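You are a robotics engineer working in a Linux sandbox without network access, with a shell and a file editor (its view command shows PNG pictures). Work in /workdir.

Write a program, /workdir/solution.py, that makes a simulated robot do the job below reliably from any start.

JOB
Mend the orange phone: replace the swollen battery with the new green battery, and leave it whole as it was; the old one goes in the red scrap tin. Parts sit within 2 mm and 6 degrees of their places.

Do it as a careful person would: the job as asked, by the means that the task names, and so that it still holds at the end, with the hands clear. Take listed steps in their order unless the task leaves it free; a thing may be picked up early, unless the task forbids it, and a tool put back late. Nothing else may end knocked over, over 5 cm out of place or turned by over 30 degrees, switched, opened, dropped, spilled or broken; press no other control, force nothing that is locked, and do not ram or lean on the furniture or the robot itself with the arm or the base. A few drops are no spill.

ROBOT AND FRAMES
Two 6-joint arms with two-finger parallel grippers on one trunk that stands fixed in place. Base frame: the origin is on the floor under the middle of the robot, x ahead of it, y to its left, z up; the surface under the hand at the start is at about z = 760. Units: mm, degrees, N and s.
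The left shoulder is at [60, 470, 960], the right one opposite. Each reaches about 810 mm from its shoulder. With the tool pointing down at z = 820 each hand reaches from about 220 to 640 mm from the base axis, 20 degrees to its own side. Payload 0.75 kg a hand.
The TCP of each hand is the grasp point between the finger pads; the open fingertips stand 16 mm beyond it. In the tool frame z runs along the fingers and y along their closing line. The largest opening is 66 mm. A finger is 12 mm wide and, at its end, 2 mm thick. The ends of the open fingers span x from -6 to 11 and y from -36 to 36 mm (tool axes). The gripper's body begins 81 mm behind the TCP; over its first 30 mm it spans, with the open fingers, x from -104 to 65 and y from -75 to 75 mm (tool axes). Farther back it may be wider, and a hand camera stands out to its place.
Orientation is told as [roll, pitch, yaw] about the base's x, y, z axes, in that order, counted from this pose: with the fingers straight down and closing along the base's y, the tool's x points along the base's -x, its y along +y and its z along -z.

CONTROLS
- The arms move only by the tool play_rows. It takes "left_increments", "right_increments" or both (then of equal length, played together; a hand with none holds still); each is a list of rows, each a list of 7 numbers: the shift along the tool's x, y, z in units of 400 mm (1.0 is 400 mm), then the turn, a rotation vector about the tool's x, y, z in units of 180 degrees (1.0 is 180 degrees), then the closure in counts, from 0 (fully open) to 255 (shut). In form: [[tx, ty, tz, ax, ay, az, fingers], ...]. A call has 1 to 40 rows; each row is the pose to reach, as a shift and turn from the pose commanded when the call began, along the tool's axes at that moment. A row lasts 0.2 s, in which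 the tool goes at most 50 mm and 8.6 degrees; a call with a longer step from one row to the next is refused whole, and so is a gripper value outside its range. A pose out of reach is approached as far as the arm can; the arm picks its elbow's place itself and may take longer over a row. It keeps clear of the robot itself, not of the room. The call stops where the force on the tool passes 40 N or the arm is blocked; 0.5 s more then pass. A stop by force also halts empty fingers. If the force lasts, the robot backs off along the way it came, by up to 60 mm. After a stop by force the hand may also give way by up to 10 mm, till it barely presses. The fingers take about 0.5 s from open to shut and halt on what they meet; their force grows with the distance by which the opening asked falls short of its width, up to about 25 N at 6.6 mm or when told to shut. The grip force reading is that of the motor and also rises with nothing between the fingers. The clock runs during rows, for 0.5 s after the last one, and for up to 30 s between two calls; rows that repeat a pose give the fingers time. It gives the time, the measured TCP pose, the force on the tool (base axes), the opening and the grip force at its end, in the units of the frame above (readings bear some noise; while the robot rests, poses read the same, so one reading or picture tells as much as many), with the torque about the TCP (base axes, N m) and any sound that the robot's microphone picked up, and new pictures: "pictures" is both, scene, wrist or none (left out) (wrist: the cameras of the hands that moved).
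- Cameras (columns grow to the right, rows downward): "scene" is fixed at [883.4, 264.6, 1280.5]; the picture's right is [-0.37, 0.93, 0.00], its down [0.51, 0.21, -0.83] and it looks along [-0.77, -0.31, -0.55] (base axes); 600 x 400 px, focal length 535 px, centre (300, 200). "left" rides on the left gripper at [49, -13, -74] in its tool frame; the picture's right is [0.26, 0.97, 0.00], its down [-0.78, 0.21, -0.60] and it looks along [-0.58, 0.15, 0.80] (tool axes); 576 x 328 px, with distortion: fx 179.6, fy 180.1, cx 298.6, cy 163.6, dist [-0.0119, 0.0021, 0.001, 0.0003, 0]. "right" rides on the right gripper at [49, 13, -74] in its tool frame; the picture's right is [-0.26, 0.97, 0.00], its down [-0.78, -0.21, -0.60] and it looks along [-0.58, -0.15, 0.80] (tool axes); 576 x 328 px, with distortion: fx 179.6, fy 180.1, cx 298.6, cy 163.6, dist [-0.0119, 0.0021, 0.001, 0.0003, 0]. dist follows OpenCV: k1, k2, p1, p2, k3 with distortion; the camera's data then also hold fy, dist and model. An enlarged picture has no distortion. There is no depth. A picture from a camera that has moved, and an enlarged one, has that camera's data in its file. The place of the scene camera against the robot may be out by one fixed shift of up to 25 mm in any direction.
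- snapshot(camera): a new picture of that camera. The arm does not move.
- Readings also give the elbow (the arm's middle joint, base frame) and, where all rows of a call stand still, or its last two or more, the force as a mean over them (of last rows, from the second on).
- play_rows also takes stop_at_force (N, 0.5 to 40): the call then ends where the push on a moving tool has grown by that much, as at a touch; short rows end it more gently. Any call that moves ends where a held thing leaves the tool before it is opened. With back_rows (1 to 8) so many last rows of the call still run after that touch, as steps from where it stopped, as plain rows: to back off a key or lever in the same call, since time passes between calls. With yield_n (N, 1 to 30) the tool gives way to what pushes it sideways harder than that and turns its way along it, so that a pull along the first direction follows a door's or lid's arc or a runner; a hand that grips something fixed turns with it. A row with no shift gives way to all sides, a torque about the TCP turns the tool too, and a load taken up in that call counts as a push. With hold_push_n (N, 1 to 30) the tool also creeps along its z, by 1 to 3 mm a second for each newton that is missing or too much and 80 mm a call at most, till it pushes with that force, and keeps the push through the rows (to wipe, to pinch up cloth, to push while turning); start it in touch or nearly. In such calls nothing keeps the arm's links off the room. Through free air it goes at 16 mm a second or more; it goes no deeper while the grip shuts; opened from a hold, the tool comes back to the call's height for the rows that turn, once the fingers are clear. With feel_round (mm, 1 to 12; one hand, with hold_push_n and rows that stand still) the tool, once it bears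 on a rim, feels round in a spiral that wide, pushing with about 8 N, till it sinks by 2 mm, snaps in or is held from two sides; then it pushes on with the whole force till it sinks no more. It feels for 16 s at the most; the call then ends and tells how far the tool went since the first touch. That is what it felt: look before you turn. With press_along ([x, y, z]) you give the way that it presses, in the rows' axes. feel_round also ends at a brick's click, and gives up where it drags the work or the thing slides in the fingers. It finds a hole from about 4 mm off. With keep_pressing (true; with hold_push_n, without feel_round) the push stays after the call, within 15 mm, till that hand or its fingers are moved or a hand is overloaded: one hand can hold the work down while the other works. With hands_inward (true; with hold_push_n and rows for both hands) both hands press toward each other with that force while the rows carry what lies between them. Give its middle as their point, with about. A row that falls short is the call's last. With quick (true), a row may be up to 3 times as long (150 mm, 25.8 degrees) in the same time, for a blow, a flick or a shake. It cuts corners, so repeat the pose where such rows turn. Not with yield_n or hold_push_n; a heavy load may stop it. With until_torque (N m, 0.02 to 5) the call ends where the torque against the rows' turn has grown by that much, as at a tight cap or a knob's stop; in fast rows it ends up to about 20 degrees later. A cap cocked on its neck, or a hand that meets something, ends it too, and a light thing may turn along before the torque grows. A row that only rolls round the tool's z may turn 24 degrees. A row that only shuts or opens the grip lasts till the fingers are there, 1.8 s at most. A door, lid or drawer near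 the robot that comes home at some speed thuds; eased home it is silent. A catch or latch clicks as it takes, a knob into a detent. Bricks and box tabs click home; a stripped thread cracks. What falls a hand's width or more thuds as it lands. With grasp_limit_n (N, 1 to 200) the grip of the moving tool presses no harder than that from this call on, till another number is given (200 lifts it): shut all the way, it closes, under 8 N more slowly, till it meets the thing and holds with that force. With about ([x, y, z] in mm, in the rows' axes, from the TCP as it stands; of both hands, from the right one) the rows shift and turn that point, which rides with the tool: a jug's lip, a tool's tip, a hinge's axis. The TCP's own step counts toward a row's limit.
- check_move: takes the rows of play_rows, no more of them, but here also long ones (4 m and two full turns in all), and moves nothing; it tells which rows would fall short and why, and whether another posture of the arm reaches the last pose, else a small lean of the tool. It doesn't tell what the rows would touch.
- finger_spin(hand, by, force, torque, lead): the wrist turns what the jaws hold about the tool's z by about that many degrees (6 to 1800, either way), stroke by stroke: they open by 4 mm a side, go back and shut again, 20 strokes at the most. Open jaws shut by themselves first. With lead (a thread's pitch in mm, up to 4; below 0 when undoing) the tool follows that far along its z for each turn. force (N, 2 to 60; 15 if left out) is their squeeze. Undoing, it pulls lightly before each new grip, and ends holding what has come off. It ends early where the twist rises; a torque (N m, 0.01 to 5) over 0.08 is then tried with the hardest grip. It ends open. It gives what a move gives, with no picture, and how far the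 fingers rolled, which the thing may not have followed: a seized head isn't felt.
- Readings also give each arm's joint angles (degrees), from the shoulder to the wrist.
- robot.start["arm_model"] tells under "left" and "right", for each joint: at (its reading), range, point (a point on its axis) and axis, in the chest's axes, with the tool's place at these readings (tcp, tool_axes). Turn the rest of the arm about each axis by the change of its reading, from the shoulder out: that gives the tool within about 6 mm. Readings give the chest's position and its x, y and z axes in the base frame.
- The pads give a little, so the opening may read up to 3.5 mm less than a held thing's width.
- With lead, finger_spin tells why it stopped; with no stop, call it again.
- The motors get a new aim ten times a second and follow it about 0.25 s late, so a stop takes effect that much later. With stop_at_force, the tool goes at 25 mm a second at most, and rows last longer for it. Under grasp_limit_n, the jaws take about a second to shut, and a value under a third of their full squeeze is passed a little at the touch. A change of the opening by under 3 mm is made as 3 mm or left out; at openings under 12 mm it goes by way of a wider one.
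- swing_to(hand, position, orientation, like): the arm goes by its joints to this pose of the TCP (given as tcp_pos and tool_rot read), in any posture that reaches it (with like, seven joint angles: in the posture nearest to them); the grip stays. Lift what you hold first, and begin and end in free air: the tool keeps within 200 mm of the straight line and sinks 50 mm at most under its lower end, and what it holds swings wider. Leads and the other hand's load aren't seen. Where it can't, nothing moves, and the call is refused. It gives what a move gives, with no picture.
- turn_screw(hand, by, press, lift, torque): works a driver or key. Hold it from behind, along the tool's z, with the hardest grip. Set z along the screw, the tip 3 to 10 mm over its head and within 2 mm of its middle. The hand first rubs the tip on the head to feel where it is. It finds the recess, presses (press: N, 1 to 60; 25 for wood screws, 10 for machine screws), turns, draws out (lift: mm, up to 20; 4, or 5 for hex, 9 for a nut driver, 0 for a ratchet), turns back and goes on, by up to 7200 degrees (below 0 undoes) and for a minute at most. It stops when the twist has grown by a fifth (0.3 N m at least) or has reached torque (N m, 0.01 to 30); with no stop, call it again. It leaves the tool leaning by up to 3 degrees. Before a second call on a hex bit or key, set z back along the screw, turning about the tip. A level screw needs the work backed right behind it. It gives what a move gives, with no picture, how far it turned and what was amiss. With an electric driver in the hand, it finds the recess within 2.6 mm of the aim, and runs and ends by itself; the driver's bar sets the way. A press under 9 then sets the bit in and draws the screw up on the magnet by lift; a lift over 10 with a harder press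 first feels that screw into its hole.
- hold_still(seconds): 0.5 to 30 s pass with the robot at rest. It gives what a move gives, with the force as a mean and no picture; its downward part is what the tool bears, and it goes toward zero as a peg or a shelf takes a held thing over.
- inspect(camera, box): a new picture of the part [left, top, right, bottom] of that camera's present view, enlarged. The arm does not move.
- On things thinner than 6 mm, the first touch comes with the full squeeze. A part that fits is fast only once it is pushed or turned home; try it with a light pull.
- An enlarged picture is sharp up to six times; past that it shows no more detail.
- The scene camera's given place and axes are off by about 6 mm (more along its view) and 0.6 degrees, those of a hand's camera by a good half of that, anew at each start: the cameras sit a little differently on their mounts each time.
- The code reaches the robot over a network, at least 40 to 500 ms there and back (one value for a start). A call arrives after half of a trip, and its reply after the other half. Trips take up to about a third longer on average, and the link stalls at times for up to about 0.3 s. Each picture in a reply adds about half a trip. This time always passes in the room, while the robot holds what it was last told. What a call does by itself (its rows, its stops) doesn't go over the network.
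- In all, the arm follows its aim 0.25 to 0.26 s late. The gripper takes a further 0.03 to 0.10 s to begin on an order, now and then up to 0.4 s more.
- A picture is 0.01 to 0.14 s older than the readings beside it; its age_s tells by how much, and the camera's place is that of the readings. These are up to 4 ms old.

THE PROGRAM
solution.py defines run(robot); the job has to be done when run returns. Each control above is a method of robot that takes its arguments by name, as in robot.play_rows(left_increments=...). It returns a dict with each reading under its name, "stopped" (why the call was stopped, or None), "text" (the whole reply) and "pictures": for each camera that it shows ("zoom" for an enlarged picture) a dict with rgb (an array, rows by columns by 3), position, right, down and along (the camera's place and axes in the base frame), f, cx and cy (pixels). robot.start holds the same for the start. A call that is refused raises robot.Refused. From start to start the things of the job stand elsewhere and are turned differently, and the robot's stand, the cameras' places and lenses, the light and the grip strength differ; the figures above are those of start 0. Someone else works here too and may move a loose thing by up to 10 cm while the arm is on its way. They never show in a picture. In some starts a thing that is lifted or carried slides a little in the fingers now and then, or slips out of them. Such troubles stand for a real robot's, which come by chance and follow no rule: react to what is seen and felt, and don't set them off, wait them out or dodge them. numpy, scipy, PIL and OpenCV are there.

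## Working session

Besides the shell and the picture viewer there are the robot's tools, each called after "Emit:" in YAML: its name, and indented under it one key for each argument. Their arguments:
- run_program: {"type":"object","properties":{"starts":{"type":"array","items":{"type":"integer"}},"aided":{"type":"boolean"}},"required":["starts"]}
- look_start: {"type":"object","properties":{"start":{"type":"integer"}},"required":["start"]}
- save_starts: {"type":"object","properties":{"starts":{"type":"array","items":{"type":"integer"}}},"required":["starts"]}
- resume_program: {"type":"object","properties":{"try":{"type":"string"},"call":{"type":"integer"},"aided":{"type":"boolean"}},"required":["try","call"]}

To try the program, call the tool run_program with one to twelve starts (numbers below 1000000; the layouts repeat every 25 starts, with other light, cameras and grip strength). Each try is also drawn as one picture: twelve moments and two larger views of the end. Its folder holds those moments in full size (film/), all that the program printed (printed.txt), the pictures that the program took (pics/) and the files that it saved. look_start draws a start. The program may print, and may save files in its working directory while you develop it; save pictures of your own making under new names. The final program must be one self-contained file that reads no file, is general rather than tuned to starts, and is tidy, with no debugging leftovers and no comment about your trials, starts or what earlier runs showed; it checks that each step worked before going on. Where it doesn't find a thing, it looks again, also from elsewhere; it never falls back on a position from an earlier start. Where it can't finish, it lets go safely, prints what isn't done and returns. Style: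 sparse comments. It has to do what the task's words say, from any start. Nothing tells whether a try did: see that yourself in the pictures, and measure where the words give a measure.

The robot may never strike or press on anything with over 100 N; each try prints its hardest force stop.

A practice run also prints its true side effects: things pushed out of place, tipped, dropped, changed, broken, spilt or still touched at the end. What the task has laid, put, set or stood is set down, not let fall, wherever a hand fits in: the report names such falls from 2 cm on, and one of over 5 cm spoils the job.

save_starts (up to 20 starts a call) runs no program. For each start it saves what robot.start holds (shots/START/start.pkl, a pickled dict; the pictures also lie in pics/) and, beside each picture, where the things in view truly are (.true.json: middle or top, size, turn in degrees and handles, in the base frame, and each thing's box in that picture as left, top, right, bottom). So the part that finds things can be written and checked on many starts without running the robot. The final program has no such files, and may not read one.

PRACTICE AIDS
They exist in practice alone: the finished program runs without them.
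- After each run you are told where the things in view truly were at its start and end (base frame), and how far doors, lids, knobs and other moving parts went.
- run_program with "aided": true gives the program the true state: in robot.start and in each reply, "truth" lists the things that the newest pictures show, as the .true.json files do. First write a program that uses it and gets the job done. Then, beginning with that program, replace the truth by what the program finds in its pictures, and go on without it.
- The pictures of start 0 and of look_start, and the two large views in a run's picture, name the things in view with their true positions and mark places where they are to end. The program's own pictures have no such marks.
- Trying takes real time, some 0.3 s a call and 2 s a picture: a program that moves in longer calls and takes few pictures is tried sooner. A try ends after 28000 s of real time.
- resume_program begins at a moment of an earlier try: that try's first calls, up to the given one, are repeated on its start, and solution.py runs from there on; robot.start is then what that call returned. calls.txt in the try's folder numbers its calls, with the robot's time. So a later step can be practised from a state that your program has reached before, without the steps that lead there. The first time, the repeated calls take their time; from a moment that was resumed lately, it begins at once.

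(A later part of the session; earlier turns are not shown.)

Emit:
run_program:
  starts: [220,168,169,170,171,172,173,174,175,176,178,179]

```text
start 220: the program ran to its end; ended at 450 s after 284 calls; force stops 0; side effects: none; picture: runs/079_start220/film.png
truly, at the start (base frame, mm): orange phone middle [355.0, 20.0, 767.0], turned -85.0 degrees; new green battery middle [418.0, -71.0, 779.0], turned -119.0 degrees; orange battery door middle [340.0, 19.0, 772.0], turned -85.0 degrees; red scrap tin top [395.0, 124.0, 764.0], turned -169.0 degrees; red scrap tin middle [395.0, 124.0, 771.0], turned -169.0 degrees; battery rest middle [418.0, -71.0, 768.0], turned -119.0 degrees; scrap circuit board middle [607.0, 267.0, 765.0], turned -87.0 degrees; scrap tray middle [610.0, 210.0, 775.0], turned -87.0 degrees; scrap circuit board middle [610.0, 211.0, 765.0], turned -87.0 degrees; scrap circuit board middle [613.0, 155.0, 765.0], turned -87.0 degrees; cross-head screwdriver middle [612.0, -130.0, 765.0], turned -2.0 degrees; star screwdriver middle [612.0, -102.0, 765.0], turned 1.0 degrees; flat screwdriver middle [612.0, -74.0, 765.0], turned 4.0 degrees; cleaning brush middle [620.0, -195.0, 768.0], turned 0.0 degrees; plastic pry tool middle [610.0, -35.0, 762.0], turned 2.0 degrees; kitchen scale tare button middle [764.0, 145.0, 779.0], slid to -0.0 (shut 0.0, open 2.0)
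truly, at the end (base frame, mm): orange phone middle [357.0, 18.0, 767.0], turned -85.0 degrees; orange battery door middle [341.0, 16.0, 771.0], turned -86.0 degrees; swollen battery middle [396.0, 122.0, 767.0], turned 101.0 degrees; red scrap tin top [396.0, 124.0, 764.0], turned -169.0 degrees; red scrap tin middle [396.0, 124.0, 771.0], turned -169.0 degrees; scrap circuit board middle [607.0, 267.0, 765.0], turned -87.0 degrees; battery rest middle [418.0, -71.0, 768.0], turned -119.0 degrees; scrap tray middle [610.0, 210.0, 775.0], turned -87.0 degrees; scrap circuit board middle [610.0, 211.0, 765.0], turned -87.0 degrees; scrap circuit board middle [613.0, 155.0, 765.0], turned -87.0 degrees; cleaning brush middle [620.0, -195.0, 768.0], turned 0.0 degrees; cross-head screwdriver middle [612.0, -130.0, 765.0], turned -2.0 degrees; black test lead plug middle [595.0, -474.0, 797.0], turned -90.0 degrees; star screwdriver middle [612.0, -102.0, 765.0], turned 1.0 degrees; small steel dish middle [650.0, -275.0, 774.0], turned -90.0 degrees; flat screwdriver middle [612.0, -74.0, 765.0], turned 4.0 degrees
truly, parts that move: kitchen scale tare button slides from 0 (shut) to 2 (open) mm: -0 at the start, -0 to -0 on the way, -0 at the end
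Done.

start 168: the program ran to its end; ended at 382 s after 292 calls; force stops 0; side effects: none; picture: runs/079_start168/film.png
truly, at the start (base frame, mm): orange phone middle [418.0, 41.0, 767.0], turned -95.0 degrees; new green battery middle [375.0, -51.0, 779.0], turned -112.0 degrees; orange battery door middle [403.0, 42.0, 772.0], turned -95.0 degrees; red scrap tin top [432.0, 189.0, 764.0], turned 138.0 degrees; battery rest middle [375.0, -51.0, 768.0], turned -112.0 degrees; red scrap tin middle [432.0, 189.0, 771.0], turned 138.0 degrees; flat screwdriver middle [612.0, -74.0, 765.0], turned 4.0 degrees; star screwdriver middle [612.0, -102.0, 765.0], turned 1.0 degrees; cross-head screwdriver middle [612.0, -130.0, 765.0], turned -2.0 degrees; plastic pry tool middle [610.0, -35.0, 762.0], turned 2.0 degrees; cleaning brush middle [620.0, -195.0, 768.0], turned 0.0 degrees; scrap circuit board middle [607.0, 267.0, 765.0], turned -87.0 degrees; scrap tray middle [610.0, 210.0, 775.0], turned -87.0 degrees; scrap circuit board middle [610.0, 211.0, 765.0], turned -87.0 degrees; scrap circuit board middle [613.0, 155.0, 765.0], turned -87.0 degrees; small steel dish middle [650.0, -275.0, 774.0], turned -90.0 degrees
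truly, at the end (base frame, mm): orange phone middle [418.0, 41.0, 767.0], turned -95.0 degrees; orange battery door middle [403.0, 43.0, 771.0], turned -94.0 degrees; swollen battery middle [431.0, 189.0, 767.0], turned 108.0 degrees; red scrap tin top [432.0, 189.0, 764.0], turned 138.0 degrees; red scrap tin middle [432.0, 189.0, 771.0], turned 138.0 degrees; battery rest middle [375.0, -51.0, 768.0], turned -112.0 degrees; scrap tray middle [610.0, 210.0, 775.0], turned -87.0 degrees; scrap circuit board middle [607.0, 267.0, 765.0], turned -87.0 degrees; cleaning brush middle [620.0, -195.0, 768.0], turned 0.0 degrees; scrap circuit board middle [613.0, 155.0, 765.0], turned -87.0 degrees; cross-head screwdriver middle [612.0, -130.0, 765.0], turned -2.0 degrees; black test lead plug middle [595.0, -474.0, 797.0], turned -90.0 degrees; star screwdriver middle [612.0, -102.0, 765.0], turned 1.0 degrees; small steel dish middle [650.0, -275.0, 774.0], turned -90.0 degrees; flat screwdriver middle [612.0, -74.0, 765.0], turned 4.0 degrees; black test lead middle [660.0, -382.0, 765.0]
truly, parts that move: kitchen scale tare button slides from 0 (shut) to 2 (open) mm: -0 at the start, -0 to -0 on the way, -0 at the end; multimeter dial turns from 0 (shut) to 100 (open) degrees: 0 at the start, 0 to 0 on the way, 0 at the end
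Done.

start 169: the program ran to its end; ended at 468 s after 276 calls; force stops 0; side effects: none; picture: runs/079_start169/film.png
truly, at the start (base frame, mm): orange phone middle [437.0, 65.0, 767.0], turned -109.0 degrees; new green battery middle [431.0, -64.0, 779.0], turned -97.0 degrees; orange battery door middle [423.0, 70.0, 772.0], turned -109.0 degrees; red scrap tin top [424.0, 198.0, 764.0], turned -81.0 degrees; red scrap tin middle [424.0, 198.0, 771.0], turned -81.0 degrees; battery rest middle [431.0, -64.0, 768.0], turned -97.0 degrees; scrap tray middle [610.0, 210.0, 775.0], turned -87.0 degrees; scrap circuit board middle [610.0, 211.0, 765.0], turned -87.0 degrees; scrap circuit board middle [607.0, 267.0, 765.0], turned -87.0 degrees; flat screwdriver middle [612.0, -74.0, 765.0], turned 4.0 degrees; star screwdriver middle [612.0, -102.0, 765.0], turned 1.0 degrees; scrap circuit board middle [613.0, 155.0, 765.0], turned -87.0 degrees; cross-head screwdriver middle [612.0, -130.0, 765.0], turned -2.0 degrees; plastic pry tool middle [610.0, -35.0, 762.0], turned 2.0 degrees; cleaning brush middle [620.0, -195.0, 768.0], turned 0.0 degrees; small steel dish middle [650.0, -275.0, 774.0], turned -90.0 degrees
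truly, at the end (base frame, mm): orange phone middle [437.0, 64.0, 767.0], turned -109.0 degrees; orange battery door middle [423.0, 69.0, 772.0], turned -109.0 degrees; swollen battery middle [427.0, 198.0, 767.0], turned 99.0 degrees; red scrap tin top [424.0, 198.0, 764.0], turned -81.0 degrees; red scrap tin middle [424.0, 198.0, 771.0], turned -81.0 degrees; battery rest middle [431.0, -64.0, 768.0], turned -97.0 degrees; scrap tray middle [610.0, 210.0, 775.0], turned -87.0 degrees; scrap circuit board middle [610.0, 211.0, 765.0], turned -87.0 degrees; scrap circuit board middle [607.0, 267.0, 765.0], turned -87.0 degrees; scrap circuit board middle [613.0, 155.0, 765.0], turned -87.0 degrees; cleaning brush middle [620.0, -195.0, 768.0], turned 0.0 degrees; cross-head screwdriver middle [612.0, -130.0, 765.0], turned -2.0 degrees; black test lead plug middle [595.0, -474.0, 797.0], turned -90.0 degrees; star screwdriver middle [612.0, -102.0, 765.0], turned 1.0 degrees; small steel dish middle [650.0, -275.0, 774.0], turned -90.0 degrees; red test lead plug middle [595.0, -506.0, 797.0], turned -90.0 degrees
truly, parts that move: kitchen scale tare button slides from 0 (shut) to 2 (open) mm: -0 at the start, -0 to -0 on the way, -0 at the end; multimeter dial turns from 0 (shut) to 100 (open) degrees: 0 at the start, 0 to 0 on the way, 0 at the end
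Done.

start 170: the program ran to its end; ended at 318 s after 257 calls; force stops 0; side effects: none; picture: runs/079_start170/film.png
truly, at the start (base frame, mm): orange phone middle [355.0, 20.0, 767.0], turned -85.0 degrees; new green battery middle [418.0, -71.0, 779.0], turned -119.0 degrees; orange battery door middle [340.0, 19.0, 772.0], turned -85.0 degrees; red scrap tin top [395.0, 124.0, 764.0], turned -169.0 degrees; battery rest middle [418.0, -71.0, 768.0], turned -119.0 degrees; red scrap tin middle [395.0, 124.0, 771.0], turned -169.0 degrees; star screwdriver middle [612.0, -102.0, 765.0], turned 1.0 degrees; cross-head screwdriver middle [612.0, -130.0, 765.0], turned -2.0 degrees; flat screwdriver middle [612.0, -74.0, 765.0], turned 4.0 degrees; plastic pry tool middle [610.0, -35.0, 762.0], turned 2.0 degrees; cleaning brush middle [620.0, -195.0, 768.0], turned 0.0 degrees; small steel dish middle [650.0, -275.0, 774.0], turned -90.0 degrees; scrap tray middle [610.0, 210.0, 775.0], turned -87.0 degrees; scrap circuit board middle [610.0, 211.0, 765.0], turned -87.0 degrees
truly, at the end (base frame, mm): orange phone middle [354.0, 18.0, 767.0], turned -85.0 degrees; orange battery door middle [339.0, 17.0, 772.0], turned -85.0 degrees; swollen battery middle [396.0, 124.0, 767.0], turned 102.0 degrees; red scrap tin top [395.0, 124.0, 764.0], turned -169.0 degrees; red scrap tin middle [395.0, 124.0, 771.0], turned -169.0 degrees; scrap circuit board middle [607.0, 267.0, 765.0], turned -87.0 degrees; battery rest middle [418.0, -71.0, 768.0], turned -119.0 degrees; scrap tray middle [610.0, 210.0, 775.0], turned -87.0 degrees; scrap circuit board middle [610.0, 211.0, 765.0], turned -87.0 degrees; scrap circuit board middle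 [613.0, 155.0, 765.0], turned -87.0 degrees; cleaning brush middle [620.0, -195.0, 768.0], turned 0.0 degrees; cross-head screwdriver middle [612.0, -130.0, 765.0], turned -2.0 degrees; black test lead plug middle [595.0, -474.0, 797.0], turned -90.0 degrees; star screwdriver middle [612.0, -102.0, 765.0], turned 1.0 degrees; small steel dish middle [650.0, -275.0, 774.0], turned -90.0 degrees; flat screwdriver middle [612.0, -74.0, 765.0], turned 4.0 degrees
truly, parts that move: kitchen scale tare button slides from 0 (shut) to 2 (open) mm: -0 at the start, -0 to -0 on the way, -0 at the end
Done.

start 171: the program ran to its end; ended at 382 s after 291 calls; force stops 0; side effects: none; picture: runs/079_start171/film.png
truly, at the start (base frame, mm): orange phone middle [339.0, 82.0, 767.0], turned -77.0 degrees; new green battery middle [319.0, -72.0, 779.0], turned -94.0 degrees; orange battery door middle [324.0, 78.0, 772.0], turned -77.0 degrees; red scrap tin top [461.0, 185.0, 764.0], turned -89.0 degrees; battery rest middle [319.0, -72.0, 768.0], turned -94.0 degrees; flat screwdriver middle [612.0, -74.0, 765.0], turned 4.0 degrees; star screwdriver middle [612.0, -102.0, 765.0], turned 1.0 degrees; cross-head screwdriver middle [612.0, -130.0, 765.0], turned -2.0 degrees; red scrap tin middle [461.0, 185.0, 771.0], turned -89.0 degrees; plastic pry tool middle [610.0, -35.0, 762.0], turned 2.0 degrees; cleaning brush middle [620.0, -195.0, 768.0], turned 0.0 degrees; scrap tray middle [610.0, 210.0, 775.0], turned -87.0 degrees; scrap circuit board middle [607.0, 267.0, 765.0], turned -87.0 degrees; scrap circuit board middle [610.0, 211.0, 765.0], turned -87.0 degrees; scrap circuit board middle [613.0, 155.0, 765.0], turned -87.0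 degrees; small steel dish middle [650.0, -275.0, 774.0], turned -90.0 degrees
truly, at the end (base frame, mm): orange phone middle [338.0, 82.0, 767.0], turned -77.0 degrees; orange battery door middle [323.0, 79.0, 772.0], turned -77.0 degrees; swollen battery middle [464.0, 185.0, 767.0], turned 121.0 degrees; red scrap tin top [461.0, 185.0, 764.0], turned -89.0 degrees; battery rest middle [319.0, -72.0, 768.0], turned -94.0 degrees; red scrap tin middle [461.0, 185.0, 771.0], turned -89.0 degrees; cleaning brush middle [620.0, -195.0, 768.0], turned 0.0 degrees; cross-head screwdriver middle [612.0, -130.0, 765.0], turned -2.0 degrees; black test lead plug middle [595.0, -474.0, 797.0], turned -90.0 degrees; star screwdriver middle [612.0, -102.0, 765.0], turned 1.0 degrees; small steel dish middle [650.0, -275.0, 774.0], turned -90.0 degrees; red test lead plug middle [595.0, -506.0, 797.0], turned -90.0 degrees; flat screwdriver middle [612.0, -74.0, 765.0], turned 4.0 degrees; black test lead middle [660.0, -382.0, 765.0]; scrap tray middle [610.0, 210.0, 775.0], turned -87.0 degrees; scrap circuit board middle [607.0, 267.0, 765.0], turned -87.0 degrees
Done.

start 172: the program ran to its end; ended at 384 s after 316 calls; force stops 0; side effects: none; picture: runs/079_start172/film.png
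truly, at the start (base frame, mm): orange phone middle [314.0, 23.0, 767.0], turned -89.0 degrees; new green battery middle [426.0, -74.0, 779.0], turned -91.0 degrees; orange battery door middle [299.0, 22.0, 772.0], turned -89.0 degrees; red scrap tin top [324.0, 136.0, 764.0], turned 31.0 degrees; battery rest middle [426.0, -74.0, 768.0], turned -91.0 degrees; red scrap tin middle [324.0, 136.0, 771.0], turned 31.0 degrees; star screwdriver middle [562.0, -102.0, 765.0], turned 1.0 degrees; flat screwdriver middle [562.0, -74.0, 765.0], turned 4.0 degrees; cross-head screwdriver middle [562.0, -130.0, 765.0], turned -2.0 degrees; plastic pry tool middle [560.0, -35.0, 762.0], turned 2.0 degrees; cleaning brush middle [570.0, -195.0, 768.0], turned 0.0 degrees; scrap tray middle [560.0, 210.0, 775.0], turned -87.0 degrees; scrap circuit board middle [563.0, 155.0, 765.0], turned -87.0 degrees; scrap circuit board middle [560.0, 211.0, 765.0], turned -87.0 degrees; small steel dish middle [600.0, -275.0, 774.0], turned -90.0 degrees; scrap circuit board middle [557.0, 267.0, 765.0], turned -87.0 degrees
truly, at the end (base frame, mm): orange phone middle [313.0, 19.0, 767.0], turned -89.0 degrees; orange battery door middle [298.0, 18.0, 772.0], turned -89.0 degrees; swollen battery middle [323.0, 135.0, 767.0], turned 121.0 degrees; red scrap tin top [324.0, 136.0, 764.0], turned 31.0 degrees; red scrap tin middle [324.0, 136.0, 771.0], turned 31.0 degrees; battery rest middle [426.0, -74.0, 768.0], turned -91.0 degrees; scrap tray middle [560.0, 210.0, 775.0], turned -87.0 degrees; scrap circuit board middle [560.0, 211.0, 765.0], turned -87.0 degrees; cleaning brush middle [570.0, -195.0, 768.0], turned 0.0 degrees; scrap circuit board middle [563.0, 155.0, 765.0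], turned -87.0 degrees; small steel dish middle [600.0, -275.0, 774.0], turned -90.0 degrees; flat screwdriver middle [562.0, -74.0, 765.0], turned 4.0 degrees; black test lead middle [610.0, -382.0, 765.0]; multimeter dial middle [598.0, -490.0, 794.0], turned to 0.0 degrees (shut 0.0, open 100.0); plastic pry tool middle [560.0, -35.0, 762.0], turned 2.0 degrees; multimeter middle [600.0, -490.0, 775.0], turned -90.0 degrees
truly, parts that move: kitchen scale tare button slides from 0 (shut) to 2 (open) mm: -0 at the start, -0 to -0 on the way, -0 at the end; multimeter dial turns from 0 (shut) to 100 (open) degrees: 0 at the start, 0 to 0 on the way, 0 at the end
Done.

start 173: the program ran to its end; ended at 423 s after 353 calls; force stops 0; side effects: none; picture: runs/079_start173/film.png
truly, at the start (base frame, mm): orange phone middle [454.0, 95.0, 767.0], turned -79.0 degrees; new green battery middle [479.0, -75.0, 779.0], turned -75.0 degrees; orange battery door middle [439.0, 92.0, 772.0], turned -79.0 degrees; red scrap tin top [456.0, 226.0, 764.0], turned -96.0 degrees; battery rest middle [479.0, -75.0, 768.0], turned -75.0 degrees; red scrap tin middle [456.0, 226.0, 771.0], turned -96.0 degrees; flat screwdriver middle [712.0, -74.0, 765.0], turned 4.0 degrees; star screwdriver middle [712.0, -102.0, 765.0], turned 1.0 degrees; cross-head screwdriver middle [712.0, -130.0, 765.0], turned -2.0 degrees; scrap circuit board middle [707.0, 267.0, 765.0], turned -87.0 degrees; scrap tray middle [710.0, 210.0, 775.0], turned -87.0 degrees; scrap circuit board middle [710.0, 211.0, 765.0], turned -87.0 degrees; plastic pry tool middle [710.0, -35.0, 762.0], turned 2.0 degrees; scrap circuit board middle [713.0, 155.0, 765.0], turned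 -87.0 degrees; cleaning brush middle [720.0, -195.0, 768.0], turned 0.0 degrees
truly, at the end (base frame, mm): orange phone middle [454.0, 92.0, 767.0], turned -80.0 degrees; orange battery door middle [439.0, 89.0, 772.0], turned -80.0 degrees; swollen battery middle [457.0, 225.0, 767.0], turned 114.0 degrees; red scrap tin top [456.0, 226.0, 764.0], turned -96.0 degrees; red scrap tin middle [456.0, 226.0, 771.0], turned -96.0 degrees; battery rest middle [479.0, -75.0, 768.0], turned -75.0 degrees
truly, parts that move: kitchen scale tare button slides from 0 (shut) to 2 (open) mm: -0 at the start, -0 to -0 on the way, -0 at the end
Trouble: the door lies elsewhere
Done.

start 174: the program ran to its end; ended at 405 s after 280 calls; force stops 0; side effects: none; picture: runs/079_start174/film.png
truly, at the start (base frame, mm): orange phone middle [350.0, -36.0, 767.0], turned -90.0 degrees; new green battery middle [488.0, 154.0, 779.0], turned -86.0 degrees; orange battery door middle [335.0, -36.0, 772.0], turned -90.0 degrees; red scrap tin top [361.0, 150.0, 764.0], turned -170.0 degrees; red scrap tin middle [361.0, 150.0, 771.0], turned -170.0 degrees; battery rest middle [488.0, 154.0, 768.0], turned -86.0 degrees; cross-head screwdriver middle [612.0, -30.0, 765.0], turned -2.0 degrees; star screwdriver middle [612.0, -2.0, 765.0], turned 1.0 degrees; cleaning brush middle [620.0, -95.0, 768.0], turned 0.0 degrees; flat screwdriver middle [612.0, 26.0, 765.0], turned 4.0 degrees; plastic pry tool middle [610.0, 65.0, 762.0], turned 2.0 degrees; small steel dish middle [650.0, -175.0, 774.0], turned -90.0 degrees; scrap circuit board middle [613.0, 255.0, 765.0], turned -87.0 degrees; scrap tray middle [610.0, 310.0, 775.0], turned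 -87.0 degrees; scrap circuit board middle [610.0, 311.0, 765.0], turned -87.0 degrees
truly, at the end (base frame, mm): orange phone middle [349.0, -43.0, 767.0], turned -90.0 degrees; new green battery middle [339.0, -43.0, 769.0], turned -90.0 degrees; orange battery door middle [334.0, -43.0, 771.0], turned -89.0 degrees; swollen battery middle [361.0, 151.0, 767.0], turned 101.0 degrees; red scrap tin top [361.0, 150.0, 764.0], turned -170.0 degrees; red scrap tin middle [361.0, 150.0, 771.0], turned -170.0 degrees; battery rest middle [488.0, 154.0, 768.0], turned -86.0 degrees; scrap tray middle [610.0, 310.0, 775.0], turned -87.0 degrees; scrap circuit board middle [610.0, 311.0, 765.0], turned -87.0 degrees; scrap circuit board middle [613.0, 255.0, 765.0], turned -87.0 degrees; scrap circuit board middle [607.0, 367.0, 765.0], turned -87.0 degrees; cleaning brush middle [620.0, -95.0, 768.0], turned 0.0 degrees; small steel dish middle [650.0, -175.0, 774.0], turned -90.0 degrees; cross-head screwdriver middle [612.0, -30.0, 765.0], turned -2.0 degrees; black test lead middle [660.0, -282.0, 765.0]; multimeter dial middle [648.0, -390.0, 794.0], turned to 0.0 degrees (shut 0.0, open 100.0)
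truly, parts that move: multimeter dial turns from 0 (shut) to 100 (open) degrees: 0 at the start, 0 to 0 on the way, 0 at the end; kitchen scale tare button slides from 0 (shut) to 2 (open) mm: -0 at the start, -0 to -0 on the way, -0 at the end
Done.

start 175: the program ran to its end; ended at 359 s after 287 calls; force stops 0; side effects: none; picture: runs/079_start175/film.png
truly, at the start (base frame, mm): orange phone middle [422.0, 54.0, 767.0], turned -109.0 degrees; new green battery middle [419.0, -74.0, 779.0], turned -59.0 degrees; orange battery door middle [408.0, 59.0, 772.0], turned -109.0 degrees; red scrap tin top [437.0, 191.0, 764.0], turned -97.0 degrees; battery rest middle [419.0, -74.0, 768.0], turned -59.0 degrees; red scrap tin middle [437.0, 191.0, 771.0], turned -97.0 degrees; flat screwdriver middle [612.0, -74.0, 765.0], turned 4.0 degrees; star screwdriver middle [612.0, -102.0, 765.0], turned 1.0 degrees; cross-head screwdriver middle [612.0, -130.0, 765.0], turned -2.0 degrees; plastic pry tool middle [610.0, -35.0, 762.0], turned 2.0 degrees; scrap tray middle [610.0, 210.0, 775.0], turned -87.0 degrees; scrap circuit board middle [610.0, 211.0, 765.0], turned -87.0 degrees; scrap circuit board middle [613.0, 155.0, 765.0], turned -87.0 degrees; scrap circuit board middle [607.0, 267.0, 765.0], turned -87.0 degrees; cleaning brush middle [620.0, -195.0, 768.0], turned 0.0 degrees; small steel dish middle [650.0, -275.0, 774.0], turned -90.0 degrees
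truly, at the end (base frame, mm): orange phone middle [425.0, 54.0, 767.0], turned -109.0 degrees; orange battery door middle [410.0, 59.0, 772.0], turned -109.0 degrees; swollen battery middle [439.0, 187.0, 767.0], turned 113.0 degrees; red scrap tin top [438.0, 190.0, 764.0], turned -97.0 degrees; red scrap tin middle [438.0, 190.0, 771.0], turned -97.0 degrees; battery rest middle [419.0, -74.0, 768.0], turned -59.0 degrees; scrap circuit board middle [607.0, 267.0, 765.0], turned -87.0 degrees; scrap tray middle [610.0, 210.0, 775.0], turned -87.0 degrees; scrap circuit board middle [610.0, 211.0, 765.0], turned -87.0 degrees; cleaning brush middle [620.0, -195.0, 768.0], turned 0.0 degrees; cross-head screwdriver middle [612.0, -130.0, 765.0], turned -2.0 degrees; black test lead plug middle [595.0, -474.0, 797.0], turned -90.0 degrees; scrap circuit board middle [613.0, 155.0, 765.0], turned -87.0 degrees; star screwdriver middle [612.0, -102.0, 765.0], turned 1.0 degrees; small steel dish middle [650.0, -275.0, 774.0], turned -90.0 degrees; red test lead plug middle [595.0, -506.0, 797.0], turned -90.0 degrees
truly, parts that move: kitchen scale tare button slides from 0 (shut) to 2 (open) mm: -0 at the start, -0 to -0 on the way, -0 at the end
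Done.

start 176: the program ran to its end; ended at 379 s after 306 calls; force stops 0; side effects: none; picture: runs/079_start176/film.png
truly, at the start (base frame, mm): orange phone middle [401.0, 51.0, 767.0], turned -93.0 degrees; new green battery middle [378.0, -91.0, 779.0], turned -107.0 degrees; orange battery door middle [386.0, 52.0, 772.0], turned -93.0 degrees; red scrap tin top [416.0, 177.0, 764.0], turned 42.0 degrees; battery rest middle [378.0, -91.0, 768.0], turned -107.0 degrees; red scrap tin middle [416.0, 177.0, 771.0], turned 42.0 degrees
truly, at the end (base frame, mm): orange phone middle [401.0, 51.0, 767.0], turned -93.0 degrees; orange battery door middle [386.0, 51.0, 772.0], turned -93.0 degrees; swollen battery middle [415.0, 176.0, 767.0], turned 102.0 degrees; red scrap tin top [416.0, 177.0, 764.0], turned 42.0 degrees; red scrap tin middle [416.0, 177.0, 771.0], turned 42.0 degrees; battery rest middle [378.0, -91.0, 768.0], turned -107.0 degrees; scrap tray middle [660.0, 210.0, 775.0], turned -87.0 degrees; scrap circuit board middle [660.0, 211.0, 765.0], turned -87.0 degrees; cleaning brush middle [670.0, -195.0, 768.0], turned 0.0 degrees; scrap circuit board middle [663.0, 155.0, 765.0], turned -87.0 degrees
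truly, parts that move: kitchen scale tare button slides from 0 (shut) to 2 (open) mm: -0 at the start, -0 to -0 on the way, -0 at the end
Done.

start 178: the program ran to its end; ended at 377 s after 268 calls; force stops 0; side effects: none; picture: runs/079_start178/film.png
truly, at the start (base frame, mm): orange phone middle [378.0, -152.0, 767.0], turned -83.0 degrees; new green battery middle [411.0, -50.0, 779.0], turned -74.0 degrees; orange battery door middle [363.0, -154.0, 772.0], turned -83.0 degrees; red scrap tin top [451.0, 126.0, 764.0], turned -44.0 degrees; red scrap tin middle [451.0, 126.0, 771.0], turned -44.0 degrees; battery rest middle [411.0, -50.0, 768.0], turned -74.0 degrees; cleaning brush middle [670.0, -195.0, 768.0], turned 0.0 degrees; cross-head screwdriver middle [662.0, -130.0, 765.0], turned -2.0 degrees; black test lead plug middle [645.0, -474.0, 797.0], turned -90.0 degrees; small steel dish middle [700.0, -275.0, 774.0], turned -90.0 degrees; star screwdriver middle [662.0, -102.0, 765.0], turned 1.0 degrees; black test lead middle [710.0, -382.0, 765.0]; multimeter dial middle [698.0, -490.0, 794.0], turned to 0.0 degrees (shut 0.0, open 100.0); black test probe middle [736.0, -424.0, 766.0], turned 0.0 degrees; multimeter middle [700.0, -490.0, 775.0], turned -90.0 degrees; lid middle [830.0, -275.0, 878.0], turned -90.0 degrees
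truly, at the end (base frame, mm): orange phone middle [380.0, -150.0, 767.0], turned -83.0 degrees; new green battery middle [370.0, -151.0, 769.0], turned -82.0 degrees; orange battery door middle [365.0, -152.0, 772.0], turned -82.0 degrees; swollen battery middle [452.0, 126.0, 767.0], turned 136.0 degrees; red scrap tin top [451.0, 126.0, 764.0], turned -44.0 degrees; red scrap tin middle [451.0, 126.0, 771.0], turned -44.0 degrees; battery rest middle [411.0, -50.0, 768.0], turned -74.0 degrees; cleaning brush middle [670.0, -195.0, 768.0], turned 0.0 degrees; scrap tray middle [660.0, 210.0, 775.0], turned -87.0 degrees; cross-head screwdriver middle [662.0, -130.0, 765.0], turned -2.0 degrees; black test lead plug middle [645.0, -474.0, 797.0], turned -90.0 degrees; star screwdriver middle [662.0, -102.0, 765.0], turned 1.0 degrees; red test lead plug middle [645.0, -506.0, 797.0], turned -90.0 degrees; small steel dish middle [700.0, -275.0, 774.0], turned -90.0 degrees
truly, parts that move: multimeter dial turns from 0 (shut) to 100 (open) degrees: 0 at the start, 0 to 0 on the way, 0 at the end
Done.

start 179: the program ran to its end; ended at 374 s after 309 calls; force stops 0; side effects: none; picture: runs/079_start179/film.png
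truly, at the start (base frame, mm): orange phone middle [425.0, 42.0, 767.0], turned -72.0 degrees; new green battery middle [408.0, -69.0, 779.0], turned -75.0 degrees; orange battery door middle [410.0, 37.0, 772.0], turned -72.0 degrees; red scrap tin top [464.0, 205.0, 764.0], turned -100.0 degrees; red scrap tin middle [464.0, 205.0, 771.0], turned -100.0 degrees; battery rest middle [408.0, -69.0, 768.0], turned -75.0 degrees; scrap circuit board middle [613.0, 155.0, 765.0], turned -87.0 degrees; scrap tray middle [610.0, 210.0, 775.0], turned -87.0 degrees; scrap circuit board middle [610.0, 211.0, 765.0], turned -87.0 degrees; scrap circuit board middle [607.0, 267.0, 765.0], turned -87.0 degrees; plastic pry tool middle [610.0, -35.0, 762.0], turned 2.0 degrees; flat screwdriver middle [612.0, -74.0, 765.0], turned 4.0 degrees; star screwdriver middle [612.0, -102.0, 765.0], turned 1.0 degrees; cross-head screwdriver middle [612.0, -130.0, 765.0], turned -2.0 degrees
truly, at the end (base frame, mm): orange phone middle [425.0, 42.0, 767.0], turned -72.0 degrees; orange battery door middle [411.0, 37.0, 772.0], turned -72.0 degrees; swollen battery middle [467.0, 206.0, 767.0], turned 111.0 degrees; red scrap tin top [464.0, 205.0, 764.0], turned -100.0 degrees; battery rest middle [408.0, -69.0, 768.0], turned -75.0 degrees; cleaning brush middle [620.0, -195.0, 768.0], turned 0.0 degrees; red scrap tin middle [464.0, 205.0, 771.0], turned -100.0 degrees; cross-head screwdriver middle [612.0, -130.0, 765.0], turned -2.0 degrees; black test lead plug middle [595.0, -474.0, 797.0], turned -90.0 degrees; star screwdriver middle [612.0, -102.0, 765.0], turned 1.0 degrees; small steel dish middle [650.0, -275.0, 774.0], turned -90.0 degrees; flat screwdriver middle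 [612.0, -74.0, 765.0], turned 4.0 degrees; black test lead middle [660.0, -382.0, 765.0]; multimeter dial middle [648.0, -490.0, 794.0], turned to 0.0 degrees (shut 0.0, open 100.0)
truly, parts that move: multimeter dial turns from 0 (shut) to 100 (open) degrees: 0 at the start, 0 to 0 on the way, 0 at the end; kitchen scale tare button slides from 0 (shut) to 2 (open) mm: -0 at the start, -0 to -0 on the way, -0 at the end
Trouble: stopped in row 6 (left hand): the held thing left the tool; the commanded pose is now the measured one
Done.
```

```bash
cd /workdir && cp -r src src_v079; for d in runs/079_*; do echo "$d $(grep calibration $d/log.txt | awk '{print $1, $NF}' | tr '\n' ' ') | last misfit $(grep misfit $d/log.txt | tail -1)"; done
```

```text
runs/079_start168 left 1.0 right 1.0  | last misfit    misfit [ 0. 0.7 0. -0. -0. 1.1]
runs/079_start169 left 1.0 right 1.0  | last misfit    misfit [0. 0. 0. 0. 0. 0.]
runs/079_start170 left 1.0 right 1.0  | last misfit    misfit [0. 0. 0. 0. 0. 0.]
runs/079_start171 left 1.0 right 1.0  | last misfit    misfit [0. 0. 0. 0. 0. 0.]
runs/079_start172 left 1.0 right 1.0  | last misfit    misfit [0. 0. 0. 0. 0. 0.]
runs/079_start173 left 1.0 right 1.0  | last misfit    misfit [0. 0. 0. 0. 0. 0.]
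runs/079_start174 left 1.0 right 1.0  | last misfit    misfit [0. 0. 0. 0. 0. 0.]
runs/079_start175 left 1.0 right 1.0  | last misfit    misfit [0. 0. 0. 0. 0. 0.]
runs/079_start176 left 1.0 right 1.0  | last misfit    misfit [0. 0. 0. 0. 0. 0.]
runs/079_start178 left 1.0 right 1.0  | last misfit    misfit [0. 0. 0. 0. 0. 0.]
runs/079_start179 left 1.0 right 1.0  | last misfit    misfit [0. 0. 0. 0. 0. 0.]
runs/079_start220 left 1.0 right 1.0  | last misfit    misfit [ 0. -0.2 0. 0. -0. -1.4]
```

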